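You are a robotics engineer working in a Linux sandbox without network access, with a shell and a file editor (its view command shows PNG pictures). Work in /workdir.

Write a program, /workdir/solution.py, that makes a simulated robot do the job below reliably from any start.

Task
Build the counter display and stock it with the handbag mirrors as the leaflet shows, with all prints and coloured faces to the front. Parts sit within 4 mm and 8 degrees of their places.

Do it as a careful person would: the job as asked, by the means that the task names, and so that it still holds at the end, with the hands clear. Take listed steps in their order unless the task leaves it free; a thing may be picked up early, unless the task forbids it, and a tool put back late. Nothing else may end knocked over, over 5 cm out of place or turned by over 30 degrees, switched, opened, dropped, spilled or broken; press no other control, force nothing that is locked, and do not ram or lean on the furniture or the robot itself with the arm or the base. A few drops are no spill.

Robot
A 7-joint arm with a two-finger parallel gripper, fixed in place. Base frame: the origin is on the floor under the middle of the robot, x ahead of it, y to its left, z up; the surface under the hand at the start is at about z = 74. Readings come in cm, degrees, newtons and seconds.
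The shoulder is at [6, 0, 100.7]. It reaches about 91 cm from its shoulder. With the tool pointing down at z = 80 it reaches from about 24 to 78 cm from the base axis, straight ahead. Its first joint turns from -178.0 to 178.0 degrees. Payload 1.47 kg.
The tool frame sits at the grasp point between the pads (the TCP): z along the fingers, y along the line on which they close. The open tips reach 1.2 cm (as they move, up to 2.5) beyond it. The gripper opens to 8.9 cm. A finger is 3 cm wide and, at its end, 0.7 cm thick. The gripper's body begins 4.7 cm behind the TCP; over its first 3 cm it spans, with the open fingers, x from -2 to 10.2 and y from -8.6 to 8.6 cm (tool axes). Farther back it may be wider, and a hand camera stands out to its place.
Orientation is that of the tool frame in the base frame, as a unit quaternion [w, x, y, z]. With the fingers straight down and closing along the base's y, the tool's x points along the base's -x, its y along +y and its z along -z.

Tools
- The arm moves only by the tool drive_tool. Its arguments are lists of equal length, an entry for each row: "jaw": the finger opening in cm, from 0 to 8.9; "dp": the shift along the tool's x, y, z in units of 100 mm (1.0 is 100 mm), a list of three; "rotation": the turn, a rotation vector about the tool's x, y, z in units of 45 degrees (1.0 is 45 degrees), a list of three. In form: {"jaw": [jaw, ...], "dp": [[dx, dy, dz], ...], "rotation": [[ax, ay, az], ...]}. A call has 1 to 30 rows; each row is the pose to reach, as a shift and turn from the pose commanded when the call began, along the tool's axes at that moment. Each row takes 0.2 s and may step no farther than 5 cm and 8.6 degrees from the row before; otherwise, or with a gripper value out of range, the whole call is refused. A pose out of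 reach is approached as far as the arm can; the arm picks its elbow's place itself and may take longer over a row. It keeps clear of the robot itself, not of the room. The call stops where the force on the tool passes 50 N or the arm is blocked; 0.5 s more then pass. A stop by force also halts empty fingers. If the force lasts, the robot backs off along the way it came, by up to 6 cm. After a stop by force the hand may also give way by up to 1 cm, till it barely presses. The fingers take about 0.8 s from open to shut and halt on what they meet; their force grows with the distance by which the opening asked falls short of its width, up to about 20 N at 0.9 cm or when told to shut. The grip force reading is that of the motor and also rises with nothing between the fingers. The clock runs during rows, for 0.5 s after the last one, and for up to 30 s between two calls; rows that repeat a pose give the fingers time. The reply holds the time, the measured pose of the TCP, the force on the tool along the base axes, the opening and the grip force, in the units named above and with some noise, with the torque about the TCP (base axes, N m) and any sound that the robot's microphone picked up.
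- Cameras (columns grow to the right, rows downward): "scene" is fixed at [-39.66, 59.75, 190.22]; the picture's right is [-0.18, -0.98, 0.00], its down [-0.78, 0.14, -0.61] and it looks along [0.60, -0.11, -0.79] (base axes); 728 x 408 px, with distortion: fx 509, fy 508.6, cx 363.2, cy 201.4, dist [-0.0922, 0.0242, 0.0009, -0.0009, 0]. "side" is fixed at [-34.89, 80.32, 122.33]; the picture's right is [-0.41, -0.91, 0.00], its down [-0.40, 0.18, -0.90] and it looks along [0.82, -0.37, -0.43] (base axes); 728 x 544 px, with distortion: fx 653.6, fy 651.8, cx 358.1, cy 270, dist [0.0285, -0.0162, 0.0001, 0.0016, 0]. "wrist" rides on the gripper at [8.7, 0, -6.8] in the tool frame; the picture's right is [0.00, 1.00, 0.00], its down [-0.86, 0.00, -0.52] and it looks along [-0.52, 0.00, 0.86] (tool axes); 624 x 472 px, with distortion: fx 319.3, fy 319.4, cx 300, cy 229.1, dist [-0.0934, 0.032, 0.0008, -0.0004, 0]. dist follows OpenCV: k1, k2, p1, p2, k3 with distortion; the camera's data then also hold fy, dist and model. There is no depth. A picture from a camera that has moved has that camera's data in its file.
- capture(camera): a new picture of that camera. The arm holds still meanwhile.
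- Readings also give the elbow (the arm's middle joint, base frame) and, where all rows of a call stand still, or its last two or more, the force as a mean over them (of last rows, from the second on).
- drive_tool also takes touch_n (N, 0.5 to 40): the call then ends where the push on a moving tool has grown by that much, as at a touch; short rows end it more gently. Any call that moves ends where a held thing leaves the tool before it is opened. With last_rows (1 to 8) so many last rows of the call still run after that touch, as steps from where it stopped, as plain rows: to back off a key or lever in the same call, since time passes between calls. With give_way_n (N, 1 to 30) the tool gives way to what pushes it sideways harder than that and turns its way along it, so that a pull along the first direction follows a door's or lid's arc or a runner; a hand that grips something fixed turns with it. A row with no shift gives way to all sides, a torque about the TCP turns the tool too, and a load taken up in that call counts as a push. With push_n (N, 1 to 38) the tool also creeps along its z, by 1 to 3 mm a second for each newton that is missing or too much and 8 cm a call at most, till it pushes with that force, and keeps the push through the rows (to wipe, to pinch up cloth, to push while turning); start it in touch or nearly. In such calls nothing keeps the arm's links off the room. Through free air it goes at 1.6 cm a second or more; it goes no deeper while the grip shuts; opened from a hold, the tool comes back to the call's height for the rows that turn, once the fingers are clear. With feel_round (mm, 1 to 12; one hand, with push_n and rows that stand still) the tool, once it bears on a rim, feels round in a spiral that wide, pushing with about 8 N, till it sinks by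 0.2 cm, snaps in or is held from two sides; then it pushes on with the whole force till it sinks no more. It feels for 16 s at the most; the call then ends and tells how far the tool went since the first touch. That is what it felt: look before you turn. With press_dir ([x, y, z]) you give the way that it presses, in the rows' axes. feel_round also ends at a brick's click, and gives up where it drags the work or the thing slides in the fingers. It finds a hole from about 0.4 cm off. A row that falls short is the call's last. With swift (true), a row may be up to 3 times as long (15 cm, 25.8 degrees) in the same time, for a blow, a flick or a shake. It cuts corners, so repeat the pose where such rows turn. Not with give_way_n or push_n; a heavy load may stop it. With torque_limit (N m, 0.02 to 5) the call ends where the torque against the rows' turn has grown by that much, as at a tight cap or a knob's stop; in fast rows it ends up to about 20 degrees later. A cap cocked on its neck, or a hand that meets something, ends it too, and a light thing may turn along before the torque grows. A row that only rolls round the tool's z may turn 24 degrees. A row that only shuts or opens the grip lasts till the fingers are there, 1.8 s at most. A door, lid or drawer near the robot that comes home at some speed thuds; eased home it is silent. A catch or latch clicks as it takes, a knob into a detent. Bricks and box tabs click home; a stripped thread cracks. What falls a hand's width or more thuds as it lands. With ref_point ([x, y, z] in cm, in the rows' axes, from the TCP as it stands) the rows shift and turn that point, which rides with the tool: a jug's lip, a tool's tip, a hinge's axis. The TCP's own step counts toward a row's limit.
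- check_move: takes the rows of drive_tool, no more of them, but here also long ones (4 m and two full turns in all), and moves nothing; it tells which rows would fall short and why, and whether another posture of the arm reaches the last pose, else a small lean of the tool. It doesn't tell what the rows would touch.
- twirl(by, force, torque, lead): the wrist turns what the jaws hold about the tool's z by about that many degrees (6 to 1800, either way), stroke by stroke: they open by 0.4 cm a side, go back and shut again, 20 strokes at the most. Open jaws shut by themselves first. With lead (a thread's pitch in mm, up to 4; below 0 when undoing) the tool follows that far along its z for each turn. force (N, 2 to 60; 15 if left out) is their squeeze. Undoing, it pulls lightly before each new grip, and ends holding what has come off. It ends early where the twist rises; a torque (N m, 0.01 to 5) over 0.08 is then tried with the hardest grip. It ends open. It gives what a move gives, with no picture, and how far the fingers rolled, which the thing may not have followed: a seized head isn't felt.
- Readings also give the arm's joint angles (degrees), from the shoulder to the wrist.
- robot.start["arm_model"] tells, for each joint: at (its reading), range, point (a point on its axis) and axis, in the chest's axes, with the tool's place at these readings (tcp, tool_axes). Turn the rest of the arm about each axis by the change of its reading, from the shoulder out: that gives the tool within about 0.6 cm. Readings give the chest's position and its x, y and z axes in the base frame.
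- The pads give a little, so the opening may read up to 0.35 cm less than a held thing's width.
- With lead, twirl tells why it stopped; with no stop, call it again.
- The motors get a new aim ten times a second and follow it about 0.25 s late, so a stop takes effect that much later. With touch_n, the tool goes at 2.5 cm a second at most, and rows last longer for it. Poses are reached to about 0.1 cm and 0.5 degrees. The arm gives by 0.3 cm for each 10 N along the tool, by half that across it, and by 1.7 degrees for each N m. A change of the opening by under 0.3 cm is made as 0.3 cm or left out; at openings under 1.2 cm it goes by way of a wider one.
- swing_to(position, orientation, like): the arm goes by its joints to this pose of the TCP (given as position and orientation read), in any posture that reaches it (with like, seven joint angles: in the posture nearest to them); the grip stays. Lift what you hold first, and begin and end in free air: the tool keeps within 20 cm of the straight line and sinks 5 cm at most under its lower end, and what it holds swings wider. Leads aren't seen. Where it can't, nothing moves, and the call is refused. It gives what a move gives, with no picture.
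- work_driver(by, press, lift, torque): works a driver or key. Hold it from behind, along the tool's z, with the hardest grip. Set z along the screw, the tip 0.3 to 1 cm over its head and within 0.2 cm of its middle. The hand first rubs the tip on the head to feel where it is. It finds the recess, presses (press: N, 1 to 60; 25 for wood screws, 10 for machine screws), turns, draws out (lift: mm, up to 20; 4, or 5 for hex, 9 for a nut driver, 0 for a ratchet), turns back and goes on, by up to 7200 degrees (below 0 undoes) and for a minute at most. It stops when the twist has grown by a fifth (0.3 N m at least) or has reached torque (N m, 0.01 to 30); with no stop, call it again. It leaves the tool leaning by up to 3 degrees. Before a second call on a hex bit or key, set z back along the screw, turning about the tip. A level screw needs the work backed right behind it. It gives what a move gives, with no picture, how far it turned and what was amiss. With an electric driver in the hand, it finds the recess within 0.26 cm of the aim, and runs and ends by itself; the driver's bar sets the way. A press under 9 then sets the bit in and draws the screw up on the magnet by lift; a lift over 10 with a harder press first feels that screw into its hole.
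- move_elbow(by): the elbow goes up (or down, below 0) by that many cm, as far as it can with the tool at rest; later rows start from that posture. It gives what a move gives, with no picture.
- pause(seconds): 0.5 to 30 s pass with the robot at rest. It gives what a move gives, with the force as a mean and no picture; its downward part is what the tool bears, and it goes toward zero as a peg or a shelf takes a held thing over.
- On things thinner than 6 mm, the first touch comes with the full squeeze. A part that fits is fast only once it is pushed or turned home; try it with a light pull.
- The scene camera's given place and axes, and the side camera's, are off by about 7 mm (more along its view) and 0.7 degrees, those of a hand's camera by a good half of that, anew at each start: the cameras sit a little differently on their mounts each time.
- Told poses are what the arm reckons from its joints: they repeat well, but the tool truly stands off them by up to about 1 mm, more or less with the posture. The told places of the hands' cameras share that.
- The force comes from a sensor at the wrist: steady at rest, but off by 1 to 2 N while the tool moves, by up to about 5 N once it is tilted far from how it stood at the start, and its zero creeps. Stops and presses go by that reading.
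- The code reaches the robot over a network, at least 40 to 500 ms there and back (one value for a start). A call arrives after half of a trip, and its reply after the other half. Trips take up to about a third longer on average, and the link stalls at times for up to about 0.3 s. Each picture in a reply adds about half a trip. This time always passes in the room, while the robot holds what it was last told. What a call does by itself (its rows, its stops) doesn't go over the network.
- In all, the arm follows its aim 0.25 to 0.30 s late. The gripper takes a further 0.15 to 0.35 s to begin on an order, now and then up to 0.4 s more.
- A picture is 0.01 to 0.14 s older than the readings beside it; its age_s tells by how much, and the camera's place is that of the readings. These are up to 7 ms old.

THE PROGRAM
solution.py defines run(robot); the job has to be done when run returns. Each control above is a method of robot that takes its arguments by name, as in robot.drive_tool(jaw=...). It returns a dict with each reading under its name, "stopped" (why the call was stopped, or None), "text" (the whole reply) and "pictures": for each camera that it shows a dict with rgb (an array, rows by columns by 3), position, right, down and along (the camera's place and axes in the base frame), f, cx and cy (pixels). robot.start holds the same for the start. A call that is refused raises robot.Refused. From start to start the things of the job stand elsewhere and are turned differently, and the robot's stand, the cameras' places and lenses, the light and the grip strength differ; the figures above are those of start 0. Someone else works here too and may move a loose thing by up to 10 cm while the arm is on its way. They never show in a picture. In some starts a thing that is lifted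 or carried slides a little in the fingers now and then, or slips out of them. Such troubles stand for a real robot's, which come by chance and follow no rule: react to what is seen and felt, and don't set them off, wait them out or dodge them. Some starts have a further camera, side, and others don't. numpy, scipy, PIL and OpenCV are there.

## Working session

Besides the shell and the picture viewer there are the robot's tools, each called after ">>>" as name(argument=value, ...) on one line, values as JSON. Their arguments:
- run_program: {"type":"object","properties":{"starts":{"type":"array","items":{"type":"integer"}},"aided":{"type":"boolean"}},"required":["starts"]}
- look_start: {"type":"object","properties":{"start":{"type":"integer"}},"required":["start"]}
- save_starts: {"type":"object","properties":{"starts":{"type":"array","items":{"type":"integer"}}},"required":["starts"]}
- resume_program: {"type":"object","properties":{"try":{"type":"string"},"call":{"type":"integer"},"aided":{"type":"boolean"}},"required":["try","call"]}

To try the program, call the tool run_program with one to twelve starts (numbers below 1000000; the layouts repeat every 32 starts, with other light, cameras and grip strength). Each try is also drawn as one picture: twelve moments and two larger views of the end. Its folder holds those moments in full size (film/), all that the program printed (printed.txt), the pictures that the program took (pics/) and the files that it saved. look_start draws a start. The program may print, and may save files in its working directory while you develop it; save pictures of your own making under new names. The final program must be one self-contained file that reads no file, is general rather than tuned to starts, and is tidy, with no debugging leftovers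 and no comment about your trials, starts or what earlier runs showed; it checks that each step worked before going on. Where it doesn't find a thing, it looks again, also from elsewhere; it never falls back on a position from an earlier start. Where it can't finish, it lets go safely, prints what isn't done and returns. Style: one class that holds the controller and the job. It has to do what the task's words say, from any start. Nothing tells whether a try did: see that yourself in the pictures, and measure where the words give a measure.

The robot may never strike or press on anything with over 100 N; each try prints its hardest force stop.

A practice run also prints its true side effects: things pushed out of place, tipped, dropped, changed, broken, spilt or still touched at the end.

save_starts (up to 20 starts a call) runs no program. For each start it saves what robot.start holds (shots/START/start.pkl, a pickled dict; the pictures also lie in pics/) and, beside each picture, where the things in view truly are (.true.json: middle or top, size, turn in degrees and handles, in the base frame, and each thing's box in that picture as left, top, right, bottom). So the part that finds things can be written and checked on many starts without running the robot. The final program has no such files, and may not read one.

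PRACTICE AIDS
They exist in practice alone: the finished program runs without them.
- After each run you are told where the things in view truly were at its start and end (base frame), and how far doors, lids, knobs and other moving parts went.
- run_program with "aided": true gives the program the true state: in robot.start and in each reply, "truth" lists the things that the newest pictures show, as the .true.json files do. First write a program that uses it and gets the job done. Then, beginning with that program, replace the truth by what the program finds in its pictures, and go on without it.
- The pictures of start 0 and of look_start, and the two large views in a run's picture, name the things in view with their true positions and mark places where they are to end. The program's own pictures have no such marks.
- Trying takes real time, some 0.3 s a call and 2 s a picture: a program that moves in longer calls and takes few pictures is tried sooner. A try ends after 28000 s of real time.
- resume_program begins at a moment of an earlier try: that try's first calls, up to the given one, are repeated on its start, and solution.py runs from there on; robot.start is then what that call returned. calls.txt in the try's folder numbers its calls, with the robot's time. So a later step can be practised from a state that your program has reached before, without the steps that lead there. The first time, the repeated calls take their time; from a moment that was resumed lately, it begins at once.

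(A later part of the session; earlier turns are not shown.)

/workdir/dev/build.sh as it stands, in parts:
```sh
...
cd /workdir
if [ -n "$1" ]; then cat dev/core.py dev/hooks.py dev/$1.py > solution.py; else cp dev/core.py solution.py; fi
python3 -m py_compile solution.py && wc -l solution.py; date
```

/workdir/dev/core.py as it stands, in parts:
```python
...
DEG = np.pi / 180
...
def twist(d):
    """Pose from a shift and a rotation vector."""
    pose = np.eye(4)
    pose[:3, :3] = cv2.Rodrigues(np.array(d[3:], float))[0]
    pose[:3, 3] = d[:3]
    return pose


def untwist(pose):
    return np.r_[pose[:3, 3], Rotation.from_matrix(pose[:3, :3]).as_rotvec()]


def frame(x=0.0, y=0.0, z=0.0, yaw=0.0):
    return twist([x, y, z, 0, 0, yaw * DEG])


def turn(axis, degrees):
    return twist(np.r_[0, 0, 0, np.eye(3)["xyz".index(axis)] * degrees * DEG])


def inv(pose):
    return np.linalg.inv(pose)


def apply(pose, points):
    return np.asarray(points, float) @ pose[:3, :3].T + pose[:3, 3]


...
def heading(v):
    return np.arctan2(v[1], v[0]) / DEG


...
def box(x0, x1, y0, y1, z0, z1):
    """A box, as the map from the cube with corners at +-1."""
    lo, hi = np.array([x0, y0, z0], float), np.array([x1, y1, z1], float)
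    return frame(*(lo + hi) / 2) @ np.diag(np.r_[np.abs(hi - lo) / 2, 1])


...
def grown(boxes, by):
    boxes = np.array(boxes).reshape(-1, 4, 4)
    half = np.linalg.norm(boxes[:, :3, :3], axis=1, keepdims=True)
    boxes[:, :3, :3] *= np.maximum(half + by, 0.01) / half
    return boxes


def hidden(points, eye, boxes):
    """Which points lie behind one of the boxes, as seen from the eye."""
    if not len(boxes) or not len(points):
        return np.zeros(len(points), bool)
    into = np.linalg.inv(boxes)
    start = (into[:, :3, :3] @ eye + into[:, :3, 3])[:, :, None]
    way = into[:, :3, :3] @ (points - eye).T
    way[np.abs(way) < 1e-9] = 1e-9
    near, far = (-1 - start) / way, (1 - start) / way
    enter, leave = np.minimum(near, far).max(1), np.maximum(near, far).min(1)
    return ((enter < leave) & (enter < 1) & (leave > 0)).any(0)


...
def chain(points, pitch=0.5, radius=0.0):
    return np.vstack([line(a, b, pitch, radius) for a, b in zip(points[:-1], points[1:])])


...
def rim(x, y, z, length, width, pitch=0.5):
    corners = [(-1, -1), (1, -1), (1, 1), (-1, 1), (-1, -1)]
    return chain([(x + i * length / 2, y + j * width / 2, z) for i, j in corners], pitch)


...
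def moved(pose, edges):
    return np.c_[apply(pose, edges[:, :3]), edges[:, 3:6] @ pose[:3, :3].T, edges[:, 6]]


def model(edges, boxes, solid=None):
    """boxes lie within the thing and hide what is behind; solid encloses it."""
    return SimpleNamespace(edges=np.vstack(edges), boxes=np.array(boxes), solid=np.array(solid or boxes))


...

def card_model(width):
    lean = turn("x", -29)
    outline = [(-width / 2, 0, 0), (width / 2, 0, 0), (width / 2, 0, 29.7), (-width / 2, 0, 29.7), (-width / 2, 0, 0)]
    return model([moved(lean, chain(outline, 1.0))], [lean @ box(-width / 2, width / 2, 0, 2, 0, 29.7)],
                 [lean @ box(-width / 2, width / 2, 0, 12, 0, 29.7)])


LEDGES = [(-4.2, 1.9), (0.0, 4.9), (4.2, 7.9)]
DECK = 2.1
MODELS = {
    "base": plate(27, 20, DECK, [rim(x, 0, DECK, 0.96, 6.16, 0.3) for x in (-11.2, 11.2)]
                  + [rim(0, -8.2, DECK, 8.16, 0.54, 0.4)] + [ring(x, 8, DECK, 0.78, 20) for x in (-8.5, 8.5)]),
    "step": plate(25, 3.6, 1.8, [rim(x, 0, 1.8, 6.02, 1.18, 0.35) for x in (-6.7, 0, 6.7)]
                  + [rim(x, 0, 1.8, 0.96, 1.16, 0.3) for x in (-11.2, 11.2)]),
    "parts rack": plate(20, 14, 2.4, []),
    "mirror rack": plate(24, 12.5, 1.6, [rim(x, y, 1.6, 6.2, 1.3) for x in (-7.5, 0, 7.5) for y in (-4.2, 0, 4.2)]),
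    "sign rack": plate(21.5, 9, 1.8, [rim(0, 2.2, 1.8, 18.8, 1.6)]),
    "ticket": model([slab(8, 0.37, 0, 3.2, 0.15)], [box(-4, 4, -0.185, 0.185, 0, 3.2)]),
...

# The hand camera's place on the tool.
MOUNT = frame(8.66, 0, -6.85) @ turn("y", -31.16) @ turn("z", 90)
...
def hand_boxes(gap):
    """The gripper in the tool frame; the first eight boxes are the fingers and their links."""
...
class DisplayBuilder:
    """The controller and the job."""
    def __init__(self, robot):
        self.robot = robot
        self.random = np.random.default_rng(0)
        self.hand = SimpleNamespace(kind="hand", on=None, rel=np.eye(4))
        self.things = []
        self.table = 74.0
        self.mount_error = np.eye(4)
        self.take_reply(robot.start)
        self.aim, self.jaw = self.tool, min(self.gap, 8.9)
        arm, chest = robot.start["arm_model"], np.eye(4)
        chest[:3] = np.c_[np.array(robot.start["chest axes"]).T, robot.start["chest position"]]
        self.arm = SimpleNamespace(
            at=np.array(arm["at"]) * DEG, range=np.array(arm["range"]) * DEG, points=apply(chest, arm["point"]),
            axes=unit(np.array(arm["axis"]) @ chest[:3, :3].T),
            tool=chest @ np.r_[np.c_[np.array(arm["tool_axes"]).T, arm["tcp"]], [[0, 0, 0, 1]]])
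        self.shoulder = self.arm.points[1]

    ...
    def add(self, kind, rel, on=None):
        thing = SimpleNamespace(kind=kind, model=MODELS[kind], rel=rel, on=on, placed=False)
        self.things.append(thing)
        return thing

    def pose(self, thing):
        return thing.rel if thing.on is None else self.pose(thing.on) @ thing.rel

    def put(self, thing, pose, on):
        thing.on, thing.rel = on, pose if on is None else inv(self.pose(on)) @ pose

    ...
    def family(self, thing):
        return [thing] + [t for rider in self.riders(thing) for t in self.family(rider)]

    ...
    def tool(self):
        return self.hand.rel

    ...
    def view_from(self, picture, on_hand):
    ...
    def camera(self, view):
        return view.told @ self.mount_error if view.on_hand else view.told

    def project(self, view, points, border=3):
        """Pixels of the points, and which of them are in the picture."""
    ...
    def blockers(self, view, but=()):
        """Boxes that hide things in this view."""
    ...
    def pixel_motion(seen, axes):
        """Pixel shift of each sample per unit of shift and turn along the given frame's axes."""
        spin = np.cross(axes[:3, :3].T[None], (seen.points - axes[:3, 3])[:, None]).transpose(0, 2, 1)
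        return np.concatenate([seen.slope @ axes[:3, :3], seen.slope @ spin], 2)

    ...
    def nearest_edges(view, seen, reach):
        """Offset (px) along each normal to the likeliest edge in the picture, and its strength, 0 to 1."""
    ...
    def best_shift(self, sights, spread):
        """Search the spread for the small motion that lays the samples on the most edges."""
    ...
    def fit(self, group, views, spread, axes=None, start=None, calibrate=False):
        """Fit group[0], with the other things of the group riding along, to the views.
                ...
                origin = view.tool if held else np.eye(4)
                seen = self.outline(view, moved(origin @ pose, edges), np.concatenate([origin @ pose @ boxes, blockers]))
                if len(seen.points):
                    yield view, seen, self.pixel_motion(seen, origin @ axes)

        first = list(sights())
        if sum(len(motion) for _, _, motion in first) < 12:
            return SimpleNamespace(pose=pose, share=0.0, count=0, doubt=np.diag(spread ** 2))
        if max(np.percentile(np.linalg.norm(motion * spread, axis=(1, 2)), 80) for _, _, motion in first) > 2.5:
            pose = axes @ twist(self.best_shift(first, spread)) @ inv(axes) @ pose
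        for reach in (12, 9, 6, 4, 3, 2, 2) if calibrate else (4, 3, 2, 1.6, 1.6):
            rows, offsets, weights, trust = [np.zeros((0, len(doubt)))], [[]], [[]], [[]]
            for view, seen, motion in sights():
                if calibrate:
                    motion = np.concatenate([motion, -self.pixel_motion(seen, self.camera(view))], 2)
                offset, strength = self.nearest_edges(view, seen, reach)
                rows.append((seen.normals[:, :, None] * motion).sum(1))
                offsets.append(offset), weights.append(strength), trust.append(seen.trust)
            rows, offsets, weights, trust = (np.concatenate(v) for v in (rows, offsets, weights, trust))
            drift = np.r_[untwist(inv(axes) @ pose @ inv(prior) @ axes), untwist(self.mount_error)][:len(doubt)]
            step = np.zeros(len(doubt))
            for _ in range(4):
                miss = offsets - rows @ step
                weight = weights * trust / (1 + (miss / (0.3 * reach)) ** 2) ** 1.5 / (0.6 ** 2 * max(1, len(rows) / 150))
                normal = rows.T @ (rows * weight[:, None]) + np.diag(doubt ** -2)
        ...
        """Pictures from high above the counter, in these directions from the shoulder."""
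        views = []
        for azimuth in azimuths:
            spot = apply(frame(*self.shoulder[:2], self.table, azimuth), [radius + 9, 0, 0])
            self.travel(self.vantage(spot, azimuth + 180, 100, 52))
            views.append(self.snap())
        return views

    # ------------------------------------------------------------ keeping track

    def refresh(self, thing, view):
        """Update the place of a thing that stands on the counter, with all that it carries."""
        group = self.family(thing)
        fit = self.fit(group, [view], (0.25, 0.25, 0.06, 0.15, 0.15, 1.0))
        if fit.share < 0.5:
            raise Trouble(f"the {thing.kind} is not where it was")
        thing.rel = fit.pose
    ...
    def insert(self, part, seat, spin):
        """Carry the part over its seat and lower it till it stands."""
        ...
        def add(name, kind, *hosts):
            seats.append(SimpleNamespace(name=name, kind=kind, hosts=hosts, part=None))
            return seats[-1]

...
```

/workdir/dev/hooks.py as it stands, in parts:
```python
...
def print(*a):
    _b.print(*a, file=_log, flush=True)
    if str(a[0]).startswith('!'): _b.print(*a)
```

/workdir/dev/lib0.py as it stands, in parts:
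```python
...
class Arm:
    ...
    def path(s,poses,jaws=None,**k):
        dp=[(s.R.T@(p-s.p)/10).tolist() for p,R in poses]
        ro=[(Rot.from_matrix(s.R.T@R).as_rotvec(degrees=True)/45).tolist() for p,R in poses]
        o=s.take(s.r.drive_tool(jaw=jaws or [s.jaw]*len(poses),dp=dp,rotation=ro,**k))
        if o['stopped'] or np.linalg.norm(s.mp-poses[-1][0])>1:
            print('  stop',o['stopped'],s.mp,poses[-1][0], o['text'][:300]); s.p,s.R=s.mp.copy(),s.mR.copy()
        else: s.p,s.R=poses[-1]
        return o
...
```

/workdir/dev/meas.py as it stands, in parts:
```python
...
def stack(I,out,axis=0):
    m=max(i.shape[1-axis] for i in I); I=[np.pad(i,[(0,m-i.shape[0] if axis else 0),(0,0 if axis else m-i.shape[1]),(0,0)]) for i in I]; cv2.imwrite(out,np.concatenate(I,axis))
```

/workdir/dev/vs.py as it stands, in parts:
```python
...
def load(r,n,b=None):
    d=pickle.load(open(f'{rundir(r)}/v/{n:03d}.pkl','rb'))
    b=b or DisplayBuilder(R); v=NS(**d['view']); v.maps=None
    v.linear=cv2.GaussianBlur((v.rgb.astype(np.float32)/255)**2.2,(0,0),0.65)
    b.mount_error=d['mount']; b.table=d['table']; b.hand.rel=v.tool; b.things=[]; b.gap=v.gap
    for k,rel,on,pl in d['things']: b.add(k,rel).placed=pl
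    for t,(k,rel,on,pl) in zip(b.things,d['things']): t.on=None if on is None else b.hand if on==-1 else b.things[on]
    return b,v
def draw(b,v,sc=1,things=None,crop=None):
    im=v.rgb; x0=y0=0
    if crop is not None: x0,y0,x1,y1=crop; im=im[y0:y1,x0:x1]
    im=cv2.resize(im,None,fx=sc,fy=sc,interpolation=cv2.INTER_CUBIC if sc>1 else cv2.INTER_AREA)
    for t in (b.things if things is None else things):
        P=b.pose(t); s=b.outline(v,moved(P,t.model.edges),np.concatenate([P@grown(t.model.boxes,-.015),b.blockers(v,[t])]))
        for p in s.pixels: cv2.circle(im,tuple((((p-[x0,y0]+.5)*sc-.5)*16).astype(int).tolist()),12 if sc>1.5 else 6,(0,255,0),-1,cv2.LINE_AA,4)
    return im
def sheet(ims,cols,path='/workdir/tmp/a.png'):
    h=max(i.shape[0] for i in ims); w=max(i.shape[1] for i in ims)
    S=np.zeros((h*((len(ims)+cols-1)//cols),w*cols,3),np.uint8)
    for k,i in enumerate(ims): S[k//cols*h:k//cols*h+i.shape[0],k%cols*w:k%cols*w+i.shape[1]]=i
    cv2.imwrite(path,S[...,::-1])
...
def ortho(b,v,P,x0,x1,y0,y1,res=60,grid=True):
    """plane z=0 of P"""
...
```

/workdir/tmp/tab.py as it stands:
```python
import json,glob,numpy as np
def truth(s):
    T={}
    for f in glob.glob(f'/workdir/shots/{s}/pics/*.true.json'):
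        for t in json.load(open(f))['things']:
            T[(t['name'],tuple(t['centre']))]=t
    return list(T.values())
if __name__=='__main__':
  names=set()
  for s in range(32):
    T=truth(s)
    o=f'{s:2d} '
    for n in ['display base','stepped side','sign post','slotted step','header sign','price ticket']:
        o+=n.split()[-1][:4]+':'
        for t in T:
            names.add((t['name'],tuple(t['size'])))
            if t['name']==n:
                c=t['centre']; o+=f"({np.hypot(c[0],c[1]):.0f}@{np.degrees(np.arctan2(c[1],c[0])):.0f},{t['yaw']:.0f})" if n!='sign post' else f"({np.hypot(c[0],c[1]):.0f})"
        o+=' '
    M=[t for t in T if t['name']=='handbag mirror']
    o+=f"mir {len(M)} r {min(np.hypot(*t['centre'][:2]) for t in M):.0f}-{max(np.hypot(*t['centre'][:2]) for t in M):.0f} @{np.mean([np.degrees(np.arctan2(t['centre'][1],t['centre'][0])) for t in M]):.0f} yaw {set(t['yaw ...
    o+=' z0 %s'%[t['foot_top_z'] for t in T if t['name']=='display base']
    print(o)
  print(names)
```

View /workdir/tmp/a.png

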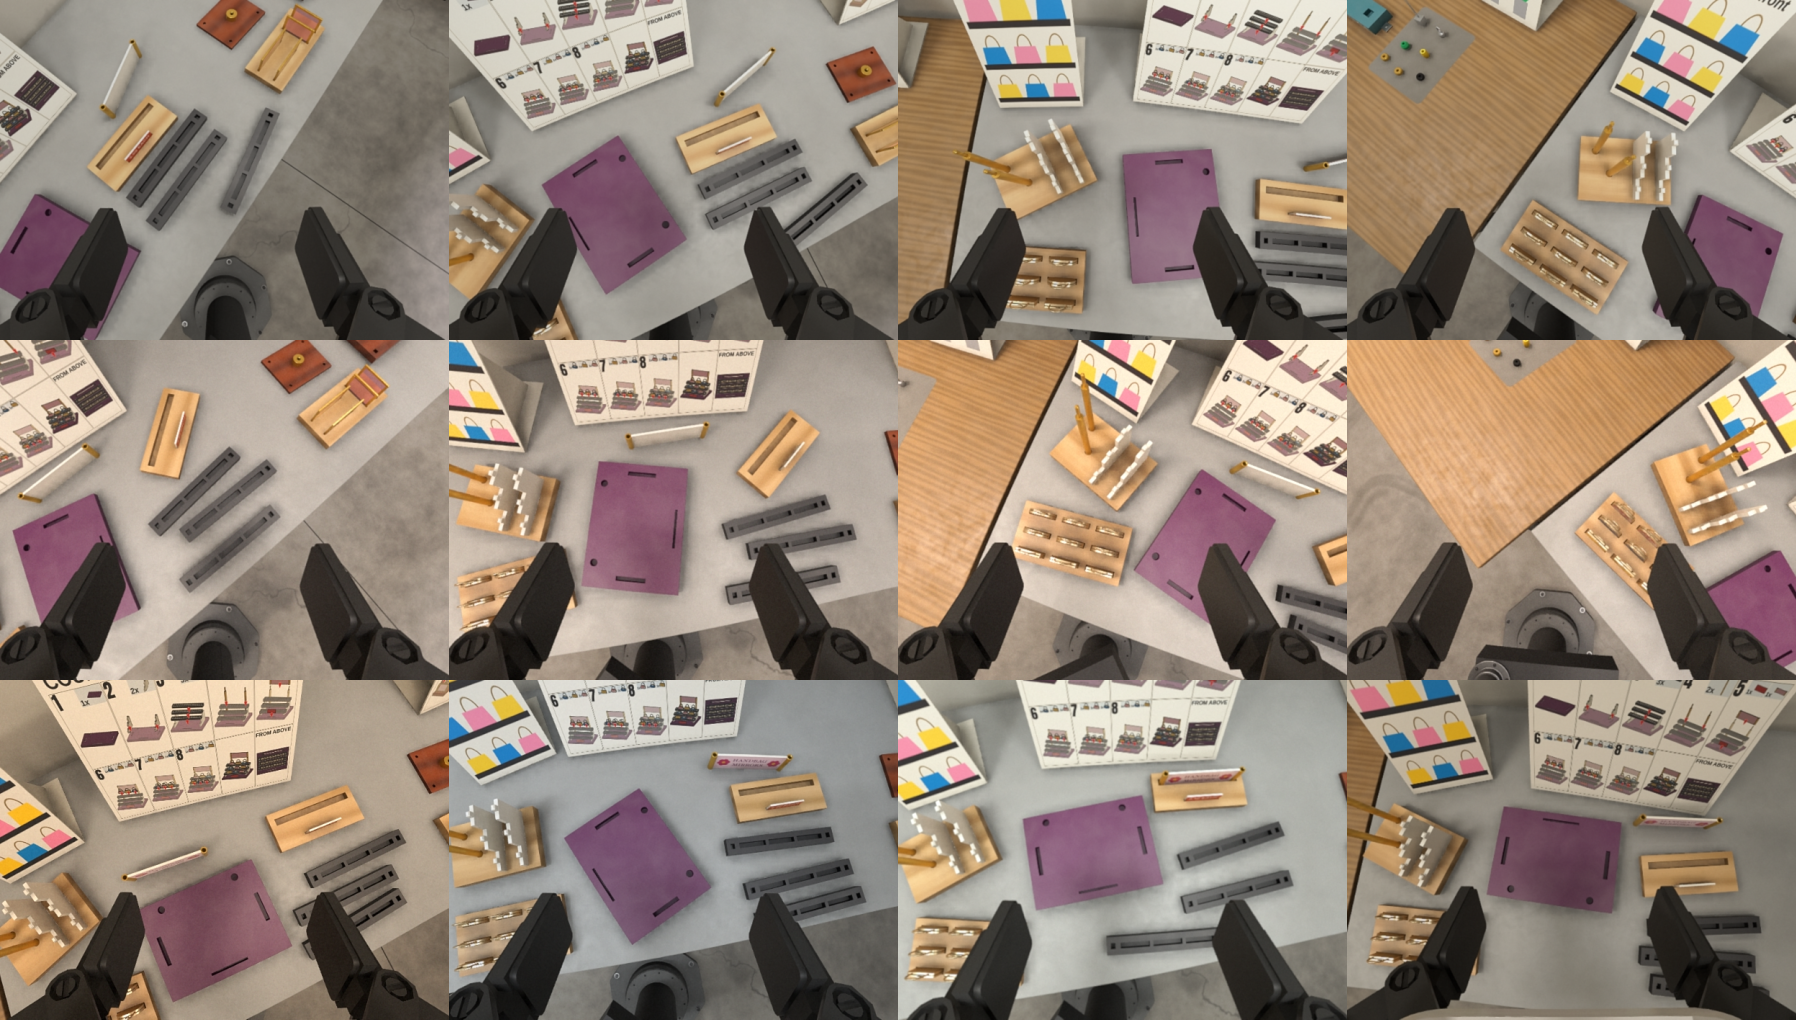

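```bash
cd /workdir && cat > dev/tr.py <<'E'
from vs import *
from tab import truth
def from_truth(b,s):
    T=truth(s); b.things=[]
    g = lambda n: [t for t in T if t['name'] == n]
    P = lambda t, z=None: frame(t['centre'][0], t['centre'][1], t['foot_top_z'][0] if z is None else z, t['yaw'])
    b.base = b.add('base', P(g('display base')[0]))
    for t in g('slotted step'): b.add('step', P(t))
    S=g('stepped side'); c=np.mean([t['centre'] for t in S],0)
    r = b.add('parts rack', frame(c[0],c[1],74,S[0]['yaw']) @ frame(-4.5))
    for x in (7, 2): b.add('side', frame(x, 0, 2.6), r)
    for x, y in ((-3.5, -1), (-6.7, 3.8)): b.add('post', frame(x, y, .6), r)
    r = b.add('sign rack', P(g('price ticket')[0], 74) @ frame(0, 2.5)); b.add('ticket', frame(0, -2.5, .9), r)
    h=b.add('header', P(g('header sign')[0]))
    if h.rel[2,3]>74.3: b.put(h,h.rel,r)
    M = g('handbag mirror'); c = np.mean([t['centre'] for t in M], 0)
    r = b.add('mirror rack', frame(c[0], c[1], 74, M[0]['yaw']) @ frame(3.75))
    for k, y in (('yellow', -4.2), ('blue', 0), ('pink', 4.2)):
        for x in (7.5, 0, -7.5): b.add(k, frame(x, y, .6), r)
def builder(s):
    class R: start=pickle.load(open(f'/workdir/shots/{s}/start.pkl','rb'))
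    return DisplayBuilder(R),R.start
E
python3 - <<'E'
import sys; sys.path.insert(0,'dev')
from tr import *
np.set_printoptions(precision=2,suppress=True,linewidth=200)
for s in (0,3,6,11,16,18,25,27,29,31):
    b,st=builder(s); v=b.view_from(st['pictures']['wrist'],True)
    d=untwist(inv(b.tool@MOUNT)@v.told); print(s,np.r_[d[:3],d[3:]/DEG],v.focal,v.centre,v.rgb.shape,b.shoulder)
E
```

```text
0 [-0.03  0.01 -0.01  0.   -0.06 -0.02] [319.3 319.4] [300.  229.1] (472, 624, 3) [  6.     0.01 100.7 ]
3 [ 0.   -0.06  0.   -0.01 -0.06  0.03] [319.3 319.4] [300.  229.1] (472, 624, 3) [  6.     0.01 100.7 ]
6 [0.   0.03 0.02 0.03 0.03 0.02] [319.3 319.4] [300.  229.1] (472, 624, 3) [  6.     0.01 100.71]
11 [ 0.    0.02  0.02  0.04 -0.11  0.01] [319.3 319.4] [300.  229.1] (472, 624, 3) [  6.     0.   100.71]
16 [ 0.02  0.05 -0.    0.11 -0.13 -0.  ] [319.3 319.4] [300.  229.1] (472, 624, 3) [  6.02   0.01 100.71]
18 [-0.02  0.   -0.03  0.13 -0.08  0.08] [319.3 319.4] [300.  229.1] (472, 624, 3) [  6.    -0.01 100.69]
25 [-0.06  0.    0.01  0.1   0.02 -0.06] [319.3 319.4] [300.  229.1] (472, 624, 3) [  5.98   0.   100.7 ]
27 [ 0.   -0.05 -0.01 -0.11  0.04  0.01] [319.3 319.4] [300.  229.1] (472, 624, 3) [  6.01   0.03 100.7 ]
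29 [-0.06 -0.02 -0.   -0.02 -0.05 -0.01] [319.3 319.4] [300.  229.1] (472, 624, 3) [  5.99   0.   100.7 ]
31 [-0.06 -0.01 -0.01  0.   -0.04  0.02] [319.3 319.4] [300.  229.1] (472, 624, 3) [  6.01   0.   100.7 ]
```

```bash
cd /workdir && cat > dev/st1.py <<'E'
from tr import *
np.set_printoptions(precision=2,suppress=True,linewidth=200)
def feat(lin): 
    l=np.log(lin+.004); return np.stack([l.mean(-1),l[...,0]-l[...,1],l[...,2]-l[...,1]],-1)
def samp(b,v,P,but):
    px,ok=b.project(v,P); ok&=~hidden(P,b.camera(v)[:3,3],b.blockers(v,but))
    return feat(v.linear[px[ok,1].round().astype(int),px[ok,0].round().astype(int)])
G=lambda xs,ys,zs:np.array(list(product(xs,ys,zs)),float); L=np.linspace
PR={'base':G(L(-9,9,9),L(-6,6,7),[2.1]),'step':G(L(-10,10,12),[-1.2,1.2],[1.8]),'parts rack':G(L(-9,9,9),L(-6,6,7),[2.4]),'mirror rack':G(L(-11,11,9),[-5.6,-2.1,2.1,5.6],[1.6]),'sign rack':G(L(-9,9,9),[-3.8,0],[1.8]),'post':G([0],[0],L(4,15,9)),'side':G([0],L(-1,6,5),[2,3,4])}
out={}
for s in (1,3,6,9,11,18,23,25,27,29):
    V=[load(f'14_{s}',n)[1] for n in range(6)]; b=load(f'14_{s}',0)[0]; from_truth(b,s)
    r=np.random.default_rng(0); a=r.uniform(-40,60,4000)*DEG; R=r.uniform(40,80,4000); P=np.c_[6+R*np.cos(a),R*np.sin(a),74+0*a]
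    Fv=[samp(b,v,P,b.things) for v in V]; F=np.vstack(Fv); F=F[(np.abs(F[:,1:])<.5).all(1)]; c=np.median(F,0)
    for _ in range(4): c=np.median(F[(np.abs(F-c)<[.35,.08,.08]).all(1)],0)
    print(s,'counter',c,'per view L',np.array([np.median(f[(np.abs(f-c)<[.6,.08,.08]).all(1),0])-c[0] if len(f)>300 else 0 for f in Fv]))
    out.setdefault('counter',[]).append(F[(np.abs(F-c)<[.7,.12,.12]).all(1)]-c)
    for t in b.things:
        if t.kind in PR: out.setdefault(t.kind,[]).extend(samp(b,v,apply(b.pose(t),PR[t.kind]),[t])-c for v in V)
        if t.kind=='header':
            for v in V:
                e=apply(inv(b.pose(t)),b.camera(v)[:3,3])
                if abs(e[1])/e[2]>.4: out.setdefault('front' if e[1]<0 else 'back',[]).append(samp(b,v,apply(b.pose(t),G(L(-6,6,13),[0],[2,3,4])),[t])-c)
for k,F in out.items():
    F=np.vstack(F); print(k,len(F),*np.percentile(F,[10,50,90],axis=0).T)
E
cd dev && python3 st1.py
```

```text
1 counter [-0.74  0.06 -0.12] per view L [ 0.07  0.2  -0.13  0.03 -0.03 -0.03]
3 counter [-1.14  0.21 -0.29] per view L [ 0.22  0.04 -0.07  0.   -0.17 -0.32]
6 counter [-1.03  0.05 -0.12] per view L [-0.08 -0.02  0.02  0.02  0.06  0.07]
9 counter [-0.93 -0.02 -0.13] per view L [ 0.03 -0.01  0.03 -0.16  0.17  0.13]
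11 counter [-1.2  -0.04 -0.01] per view L [-0.01  0.17 -0.15  0.13  0.07  0.24]
18 counter [-0.73 -0.01 -0.09] per view L [ 0.1   0.02 -0.02 -0.07  0.06 -0.12]
23 counter [-0.9  0.1 -0.2] per view L [ 0.17 -0.08  0.05 -0.01  0.   -0.09]
25 counter [-0.8   0.14 -0.15] per view L [ 0.09 -0.04 -0.08 -0.07 -0.02  0.01]
27 counter [-1.48  0.09 -0.18] per view L [-0.05  0.06 -0.09 -0.01 -0.01  0.19]
29 counter [-0.75  0.06 -0.17] per view L [-0.02 -0.17  0.06  0.03 -0.03  0.11]
counter 55559 [-0.45 -0.02  0.26] [-0.01  0.    0.05] [-0.07 -0.    0.02]
base 1617 [-1.18 -0.94 -0.6 ] [0.61 0.81 1.01] [0.49 0.63 0.8 ]
step 1677 [-2.09 -1.42 -0.85] [-0.01  0.02  0.05] [0.01 0.05 0.08]
parts rack 1099 [-0.91 -0.17  0.18] [0.39 0.46 0.55] [-0.87 -0.72 -0.62]
side 929 [-0.63 -0.15  0.59] [0.04 0.16 0.24] [-0.32 -0.21 -0.07]
post 468 [-1.45 -1.11 -0.59] [0.57 0.74 0.89] [-2.11 -1.74 -1.01]
sign rack 520 [-0.36  0.01  0.26] [0.33 0.43 0.49] [-0.77 -0.67 -0.54]
back 390 [-0.37 -0.08  0.14] [0.05 0.07 0.09] [-0.13 -0.11 -0.08]
mirror rack 748 [-0.7  -0.29  0.06] [0.36 0.42 0.49] [-0.69 -0.57 -0.45]
front 312 [-1.19 -0.31  0.31] [0.28 0.48 1.32] [-0.13  0.07  0.2 ]
```

```bash
cd /workdir && python3 - <<'E'
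s=open('dev/core.py').read()

s=s.replace('''# The hand camera's place on the tool.''','''# What the racks hold at first; the mirrors' colours and the side that they face are read later.
CONTENTS = {
    "parts rack": [("side", frame(7, 0, 2.6)), ("side", frame(2, 0, 2.6)),
                   ("post", frame(-3.5, -1, 0.6)), ("post", frame(-6.7, 3.8, 0.6))],
    "sign rack": [("ticket", frame(0, -2.5, 0.9))],
    "mirror rack": [("pink", frame(x, y, 0.6)) for x in (-7.5, 0, 7.5) for y in (-4.2, 0, 4.2)],
}
HEADER_SLOT = frame(0, 2.2, 0.5)

# Ranges of log brightness, log red / green and log blue / green, all taken against the counter.
COLOURS = {
    "purple": [(-3, 0.2), (0.35, 1.5), (0.25, 1.3)], "dark": [(-5, -0.75), (-0.2, 0.25), (-0.2, 0.25)],
    "wood": [(-1.4, 0.9), (0.25, 0.7), (-1.1, -0.35)], "brass": [(-2.5, 0.2), (0.4, 1.3), (-3.5, -0.95)],
    "white": [(0.2, 2), (-0.1, 0.25), (-0.35, 0.1)], "red": [(-3, 0.3), (1.0, 5), (-0.6, 0.8)],
    "pink": [(-2.5, 1), (0.24, 3), (-0.35, 0.7)], "yellow": [(-2.5, 1), (0.2, 1.0), (-5, -1.3)],
    "blue": [(-3.5, 0.5), (-5, -0.3), (0.2, 3)],
}
# The colours by which each thing is looked for.
LOOKS = {"base": ["purple"], "step": ["dark"], "parts rack": ["wood"], "mirror rack": ["wood"], "sign rack": ["wood"],
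         "side": ["white"], "post": ["brass"], "header": ["brass"], "ticket": ["red", "white"], "leaflet": ["white"],
         "plan": ["white", "yellow", "pink", "blue"], "yellow": ["yellow", "wood"], "blue": ["blue", "wood"],
         "pink": ["pink", "wood"]}


def log_colour(linear):
    red, green, blue = np.moveaxis(np.log(linear + 0.004), -1, 0)
    return np.stack([(red + green + blue) / 3, red - green, blue - green], -1)


def likeness(colours, name):
    """How well the colours, taken against the counter, match the named one: 0 to 1."""
    low, high = np.array(COLOURS[name], np.float32).T
    return np.clip((np.minimum(colours - low, high - colours) / (0.3, 0.1, 0.14)).min(-1) + 0.5, 0, 1)


# The hand camera's place on the tool.''')

s=s.replace('''def hidden(points, eye, boxes):''','''def within(points, boxes):
    """Which points lie in one of the boxes."""
    into = np.linalg.inv(boxes)
    return (np.abs(into[:, :3, :3] @ points.T + into[:, :3, 3:]) < 1).all(1).any(0)


def corners(boxes):
    return (boxes @ np.array(list(product((-1, 1), (-1, 1), (-1, 1), [1]))).T).transpose(0, 2, 1)[..., :3]


def hidden(points, eye, boxes):''')
s=s.replace('''    corners = [(-1, -1), (1, -1), (1, 1), (-1, 1), (-1, -1)]
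    return chain([(x + i * length / 2, y + j * width / 2, z) for i, j in corners], pitch)''','''    signs = [(-1, -1), (1, -1), (1, 1), (-1, 1), (-1, -1)]
    return chain([(x + i * length / 2, y + j * width / 2, z) for i, j in signs], pitch)''')

# per-view lead in calibration
s=s.replace('''        if max(np.percentile(np.linalg.norm(motion * spread, axis=(1, 2)), 80) for _, _, motion in first) > 2.5:
            pose = axes @ twist(self.best_shift(first, spread)) @ inv(axes) @ pose
        for reach in (12, 9, 6, 4, 3, 2, 2) if calibrate else (4, 3, 2, 1.6, 1.6):
''','''        blur = max(np.percentile(np.linalg.norm(motion * spread, axis=(1, 2)), 80) for _, _, motion in first)
        if blur > 2.5 and not calibrate:
            pose = axes @ twist(self.best_shift(first, spread)) @ inv(axes) @ pose
        for reach in (6, 5, 4, 3, 2, 2) if calibrate else (4, 3, 2, 1.6, 1.6):
''')
s=s.replace('''                if calibrate:
                    motion = np.concatenate([motion, -self.pixel_motion(seen, self.camera(view))], 2)
                offset, strength = self.nearest_edges(view, seen, reach)
''','''                lead = np.zeros(seen.pixels.shape)
                if reach == 6:
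                    lead = motion @ self.best_shift([(view, seen, motion)], np.array([0.7, 0.7, 0.5, 0.005, 0.005, 0.015]))
                if calibrate:
                    motion = np.concatenate([motion, -self.pixel_motion(seen, self.camera(view))], 2)
                seen.pixels += lead
                offset, strength = self.nearest_edges(view, seen, reach)
                offset += (lead * seen.normals).sum(1)
''')

a=s.index('    # ------------------------------------------------------------ keeping track')
s=s[:a]+'''    def colours_at(self, view, points, but=()):
        """Colours, taken against the counter, of those of the points that the view shows."""
        pixels, shown = self.project(view, points)
        shown &= ~hidden(points, self.camera(view)[:3, 3], self.blockers(view, but))
        columns, rows = np.round(pixels[shown]).astype(int).T
        return log_colour(view.linear[rows, columns]) - self.counter

    def read_counter(self, views):
        """Take the commonest near-grey colour at the counter's height as the reference for all colours."""
        angle, radius = self.random.uniform((-40 * DEG, 40), (60 * DEG, 80), (4000, 2)).T
        points = np.c_[radius * np.cos(angle), radius * np.sin(angle), np.full(len(angle), self.table)]
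        colours = np.vstack([self.colours_at(view, points) for view in views]) + self.counter
        near = (np.abs(colours[:, 1:]) < 0.55).all(1)
        for _ in range(5):
            self.counter = np.median(colours[near], 0)
            near = (np.abs(colours - self.counter) < (0.35, 0.08, 0.08)).all(1)

    def probes(self, thing, rest):
        """Points in the thing and points beside it, as it lies in the given way."""
        boxes = rest @ (thing.model.boxes[1:] if thing.kind == "header" else thing.model.boxes)
        low, high = corners(boxes).min((0, 1)), corners(boxes).max((0, 1))
        points = self.random.uniform(low - (2.5, 2.5, 0), high + (2.5, 2.5, 0), (20000, 3))
        pitch = 0.5 if high[2] - low[2] < 3 else 1.0 if high[2] - low[2] < 7 else 4.0
        points[:, 2] = high[2] - 0.15 - pitch * ((high[2] - points[:, 2]) // pitch)
        points = points[points[:, 2] > max(low[2], high[2] - 1 if pitch < 1 else 0)]
        riders = [rest @ inv(self.pose(thing)) @ self.pose(t) @ t.model.boxes for t in self.family(thing)[1:]]
        if riders:
            points = points[~hidden(points, np.array([0, 0, 500.0]), np.concatenate(riders))]
        beside = within(points, grown(boxes, 2.0)) & ~within(points, grown(boxes, 0.7))
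        inside = within(points, boxes) & ~within(points, grown(boxes, np.where(np.ptp(low - high) > 0, 0, 0)) * 0 + np.eye(4) * 1e-6)
        return points[inside][:90], points[beside][:90]

    def propose(self, thing, views, rest, centre, radius, count):
        """Poses near the centre at which the pictures have the thing's colours in its shape."""
        inside, beside = self.probes(thing, rest)
        points = np.r_[inside, beside]
        weights = np.r_[np.full(len(inside), 1 / len(inside)), np.full(len(beside), -1 / len(beside))]
        margin, size = int(2 * np.linalg.norm(points[:, :2], axis=1).max()) + 2, int(4 * radius)
        span = (np.arange(size + 2 * margin) - margin) / 2 - radius
        grid = np.stack(np.meshgrid(span + centre[0], span + centre[1], indexing="ij"), -1)
        layers = {z: np.zeros((2, *grid.shape[:2]), np.float32) for z in set(points[:, 2])}
        for view in views:
            colours = log_colour(view.linear) - self.counter
            match = np.max([likeness(colours, name) for name in LOOKS[thing.kind]], 0)
            image = np.dstack([match, np.ones(match.shape)]).astype(np.float32)
            for outline in self.project(view, corners(view.tool @ grown(hand_boxes(view.gap)[:10], 0.2)))[0]:
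                cv2.fillConvexPoly(image, cv2.convexHull(outline.astype(np.int32)), (0, 0))
            for z, layer in layers.items():
                coarse = grid[::4, ::4]
                pixels = self.project(view, np.dstack([coarse, np.full(coarse.shape[:2], self.table + z)]))[0]
                index = np.dstack(np.indices(grid.shape[:2], np.float32)[::-1] / 4)
                pixels = cv2.remap(pixels.astype(np.float32), index, None, cv2.INTER_LINEAR, borderMode=cv2.BORDER_REPLICATE)
                layer += np.moveaxis(cv2.remap(image, pixels, None, cv2.INTER_LINEAR), 2, 0)
        layers = {z: match / (seen + 0.1) for z, (match, seen) in layers.items()}
        best, best_yaw = np.zeros((2, size, size), np.float32)
        for yaw in range(0, 360, 5):
            score = np.zeros((size, size), np.float32)
            cells = np.round(2 * apply(turn("z", yaw), points)[:, :2]).astype(int) + margin
            for (i, j), z, weight in zip(cells, points[:, 2], weights.astype(np.float32)):
                score += weight * layers[z][i:i + size, j:j + size]
            best_yaw[score > best] = yaw
            best = np.maximum(best, score)
        found = []
        while len(found) < count and best.max() > 0.12:
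            i, j = np.unravel_index(best.argmax(), best.shape)
            found.append((best[i, j], frame(*grid[i + margin, j + margin], self.table, best_yaw[i, j]) @ rest))
            best[max(i - 4, 0):i + 5, max(j - 4, 0):j + 5] = 0
        return found

'''+s[a:]
s=s.replace('''        inside = within(points, boxes) & ~within(points, grown(boxes, np.where(np.ptp(low - high) > 0, 0, 0)) * 0 + np.eye(4) * 1e-6)
        return points[inside][:90], points[beside][:90]''','''        return points[within(points, boxes)][:90], points[beside][:90]''')
s=s.replace("        self.table = 74.0\n","        self.table = 74.0\n        self.counter = np.zeros(3)\n")
s=s.replace('''[lean @ box(-width / 2, width / 2, 0, 2, 0, 29.7)],''','''[lean @ box(-width / 2, width / 2, 0, 0.6, 0, 29.7)],''')
open('dev/core.py','w').write(s)
E
cat > dev/t_prop.py <<'E'
from tr import *
import time
np.set_printoptions(precision=2,suppress=True,linewidth=200)
for s in eval(sys.argv[1]):
    V=[load(f'14_{s}',n)[1] for n in range(6)]; b=load(f'14_{s}',0)[0]; from_truth(b,s); TR=[(t.kind,b.pose(t)) for t in b.things]; b.things=[]
    b.read_counter(V); o=f'{s} '; t0=time.time()
    for k in eval(sys.argv[2]):
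        t=b.add(k,frame(0,0,-100)); o+=f'\n  {k}: '
        for sc,P in b.propose(t,V,np.eye(4),(35,8),78,4):
            e=[(np.linalg.norm((P-T)[:2,3]),(heading(P[:,0])-heading(T[:,0])+90)%180-90) for kk,T in TR if kk==k]
            o+=f'{sc:.2f}'+('(%.1f,%.0f) '%min(e) if e else f'[{P[0,3]:.0f},{P[1,3]:.0f},{heading(P[:,0]):.0f}] ')
    print(o,f'{time.time()-t0:.0f}s')
E
cd dev && python3 t_prop.py "(6,25,27)" "('base','step','parts rack','mirror rack','sign rack','header','leaflet','plan')"
```

```text
6 
  base: 0.94(0.8,1) 0.71(2.8,6) 0.71(2.5,6) 0.68(1.8,1) 
  step: 0.90(1.1,0) 0.90(0.6,1) 0.89(0.8,1) 0.79(2.8,0) 
  parts rack: 0.70(0.8,-1) 0.65(58.9,-26) 0.65(23.2,-26) 0.64(58.3,-26) 
  mirror rack: 0.77(0.8,-2) 0.70(63.7,-7) 0.68(61.3,-7) 0.64(65.0,-12) 
  sign rack: 0.87(0.5,2) 0.64(58.7,32) 0.64(116.6,37) 0.63(2.4,2) 
  header: 0.50(81.0,-32) 0.47(0.5,-2) 0.46(16.6,-32) 0.45(13.7,-77) 
  leaflet: 0.41[80,-14,85] 0.39[79,-26,90] 0.38[79,-18,90] 0.38[80,-23,90] 
  plan: 0.51[80,-16,90] 0.44[80,-14,90] 0.44[80,-19,90] 0.43[79,-23,85]  6s
25 
  base: 0.94(0.9,-0) 0.70(2.3,5) 0.68(3.6,5) 0.68(3.6,0) 
  step: 0.93(0.7,-0) 0.85(0.8,1) 0.80(3.7,-0) 0.79(2.8,-0) 
  parts rack: 0.67(20.5,25) 0.65(19.2,30) 0.65(1.0,-0) 0.62(63.7,75) 
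  mirror rack: 0.82(1.1,-1) 0.74(66.2,34) 0.68(68.5,29) 0.64(68.3,24) 
  sign rack: 0.82(0.8,-3) 0.62(2.2,-3) 0.62(3.6,2) 0.61(65.4,-58) 
  header: 0.49(45.8,-65) 0.49(0.9,-0) 0.46(61.0,60) 0.46(41.6,85) 
  leaflet: 0.31[18,73,-135] 0.31[72,44,130] 0.31[8,64,-135] 0.30[68,48,130] 
  plan: 0.36[67,49,130] 0.34[72,44,130] 0.30[24,79,-135] 0.29[58,50,-45]  7s
27 
  base: 0.93(0.1,3) 0.70(2.5,-2) 0.70(2.6,8) 0.69(2.6,-2) 
  step: 0.81(2.3,-2) 0.80(0.3,-0) 0.78(0.6,3) 0.73(0.4,1) 
  parts rack: 0.66(0.4,0) 0.64(63.1,30) 0.63(20.1,20) 0.62(20.6,25) 
  mirror rack: 0.80(0.7,-1) 0.73(58.6,4) 0.70(61.2,9) 0.66(59.4,4) 
  sign rack: 0.89(0.2,2) 0.65(2.7,2) 0.64(2.4,-3) 0.61(44.2,-8) 
  header: 0.58(52.5,2) 0.57(62.2,82) 0.52(53.7,17) 0.52(45.3,57) 
  leaflet: 0.52[-0,19,5] 0.51[4,20,5] 0.50[-5,18,5] 0.49[22,14,-25] 
  plan: 0.83[4,20,5] 0.83[-2,19,5] 0.79[1,19,5] 0.74[6,20,5]  7s
```

```bash
cd /workdir && python3 - <<'E'
s=open('dev/core.py').read()
s=s.replace('''        boxes = rest @ (thing.model.boxes[1:] if''','''        if thing.kind in ("leaflet", "plan"):
            return thing.model.probes
        boxes = rest @ (thing.model.boxes[1:] if''')
a=s.index('def card_model'); b=s.index('LEDGES = ')
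s=s[:a]+'''def card_model(width):
    """A card that leans back; it is told by its white margin against what lies beside it."""
    lean, half = turn("x", -29), width / 2
    outline = [(-half, 0, 0), (half, 0, 0), (half, 0, 29.7), (-half, 0, 29.7), (-half, 0, 0)]
    card = model([moved(lean, chain(outline, 1.0))], [lean @ box(-half, half, 0, 0.6, 0, 29.7)],
                 [lean @ box(-half, half, 0, 12, 0, 29.7)])
    card.probes = [np.r_[apply(lean, [(s * (half - inset), 0, z) for s in (-1, 1) for z in range(2, 22, 3)]),
                         [(x, inset * 0.5, max(inset * 0.9, 0)) for x in np.linspace(1 - half, half - 1, 14)]]
                   for inset in (0.7, -1.2)]
    return card


'''+s[b:]
s=s.replace('''"white": [(0.2, 2),''','''"white": [(0.2, 3),''').replace('''(-3.5, -0.95)]''','''(-3.5, -1.1)]''').replace('''"plan": ["white", "yellow", "pink", "blue"]''','"plan": ["white"]')
s=s.replace('''        found = []
        while len(found) < count and best.max() > 0.12:
            i, j = np.unravel_index(best.argmax(), best.shape)
            found.append((best[i, j], frame(*grid[i + margin, j + margin], self.table, best_yaw[i, j]) @ rest))
            best[max(i - 4, 0):i + 5, max(j - 4, 0):j + 5] = 0
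        return found
''','''        spots, found = grid[margin:-margin, margin:-margin], []
        best[np.abs(np.linalg.norm(spots - self.shoulder[:2], axis=2) - 60) > 42] = 0
        while len(found) < count and best.max() > 0.12:
            peak = np.unravel_index(best.argmax(), best.shape)
            place = frame(*spots[peak], self.table, best_yaw[peak])
            found.append((best[peak], place @ rest))
            extent = np.maximum(np.abs(inside[:, :2]).max(0) * 0.6, 2.0)
            best[(np.abs((spots - spots[peak]) @ place[:2, :2]) < extent).all(2)] = 0
        return found
''')
open('dev/core.py','w').write(s)
E
cd dev && python3 t_prop.py "(6,25,27,1,11)" "('leaflet','plan')" && python3 - <<'E'
from tr import *
ims=[]
for s in (6,27):
    V=[load(f'14_{s}',n)[1] for n in range(6)]; b=load(f'14_{s}',0)[0]; b.read_counter(V)
    t=b.add('leaflet',frame(0,0,-100)); t.rel=b.propose(t,V,np.eye(4),(35,8),78,1)[0][1]
    r=b.fit([t],V,(1,1,.1,1,.1,3)); t.rel=r.pose; print(r.share,r.count,untwist(r.pose))
    ims+=[cv2.resize(draw(b,V[k],1.6),None,fx=.55,fy=.55,interpolation=cv2.INTER_AREA) for k in (1,2)]
    c=b.colours_at(V[1],apply(t.rel,t.model.probes[0]),[t]); print(np.percentile(c,[10,50,90],axis=0).round(2))
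sheet(ims,2)
E
```

```text
6 
  leaflet: 0.86[77,-20,-90] 0.50[76,13,-85] 0.43[78,-5,-90] 0.43[74,34,-85] 
  plan: 0.92[74,24,-85] 0.73[78,-9,-90] 0.64[76,-30,-90] 0.64[77,69,-90]  2s
25 
  leaflet: 0.83[70,45,-50] 0.66[10,65,-135] 0.52[21,76,-135] 0.52[54,-8,-45] 
  plan: 0.69[2,57,-135] 0.66[62,53,-50] 0.60[76,37,-50] 0.56[71,43,-50]  2s
27 
  leaflet: 0.73[74,-7,-95] 0.46[72,44,-75] 0.44[77,23,-75] 0.40[75,9,-95] 
  plan: 0.88[74,34,-75] 0.73[74,3,-95] 0.54[74,-10,-90] 0.51[74,-4,-95]  2s
1 
  leaflet: 0.84[66,54,-40] 0.40[53,64,-40] 0.37[76,66,145] 0.36[78,44,-40] 
  plan: 0.62[58,60,-40] 0.60[74,47,-40] 0.50[30,74,-50] 0.49[66,52,-40]  2s
11 
  leaflet: 0.70[72,48,-45] 0.61[13,66,-135] 0.53[14,36,-45] 0.47[22,76,-135] 
  plan: 0.68[64,56,-45] 0.66[47,72,-35] 0.64[6,60,-135] 0.58[72,48,-50]  2s
0.7127981482325254 224 [ 7.72679033e+01 -1.93136543e+01  7.43009966e+01 -9.35168713e-04
  2.11181504e-05 -1.60163481e+00]
[[ 0.36  0.   -0.07]
 [ 0.45  0.02 -0.05]
 [ 0.54  0.03 -0.03]]
0.788979925748623 250 [ 7.34862725e+01 -6.93497655e+00  7.40215529e+01 -7.00824980e-03
  6.40176094e-03 -1.64593875e+00]
[[-0.07  0.06 -0.12]
 [ 0.51  0.07 -0.1 ]
 [ 0.69  0.07 -0.09]]
```

View /workdir/tmp/a.png

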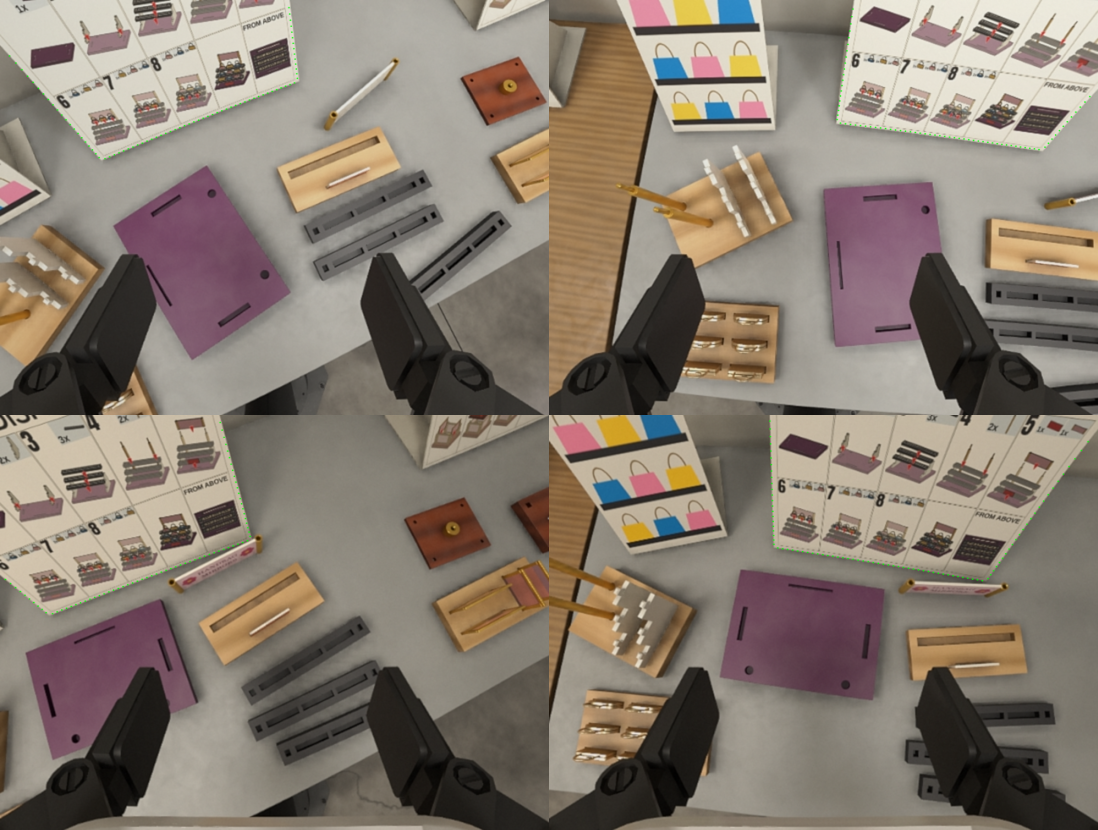

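```bash
cd /workdir/dev && python3 - <<'E'
from tr import *
ims=[]
s=6
V=[load(f'14_{s}',n)[1] for n in range(6)]; b=load(f'14_{s}',0)[0]; b.read_counter(V)
for k,w,n in (('leaflet',22,1),('plan',12,3)):
    t=b.add(k,frame(0,0,-100)); t.rel=b.propose(t,V,np.eye(4),(35,8),78,1)[0][1]
    r=b.fit([t],V,(1,1,.1,1,.1,3)); t.rel=r.pose; print(r.share,r.count,untwist(r.pose).round(3))
    im=ortho(b,V[n],t.rel@turn('x',61),-w,w,-1,25,20,False)
    for x in range(-20,21,5):
        for y in range(0,25,5): cv2.circle(im,((x+w)*20,(25-y)*20),3,(0,200,0),-1)
    ims.append(im)
cv2.imwrite('/workdir/tmp/a.png',np.hstack(ims)[...,::-1])
E
```

```text
0.7127981482325254 224 [ 7.7268e+01 -1.9314e+01  7.4301e+01 -1.0000e-03  0.0000e+00 -1.6020e+00]
0.5270113437214486 173 [ 7.4446e+01  2.3844e+01  7.3891e+01 -2.5000e-02  2.2000e-02 -1.5040e+00]
```

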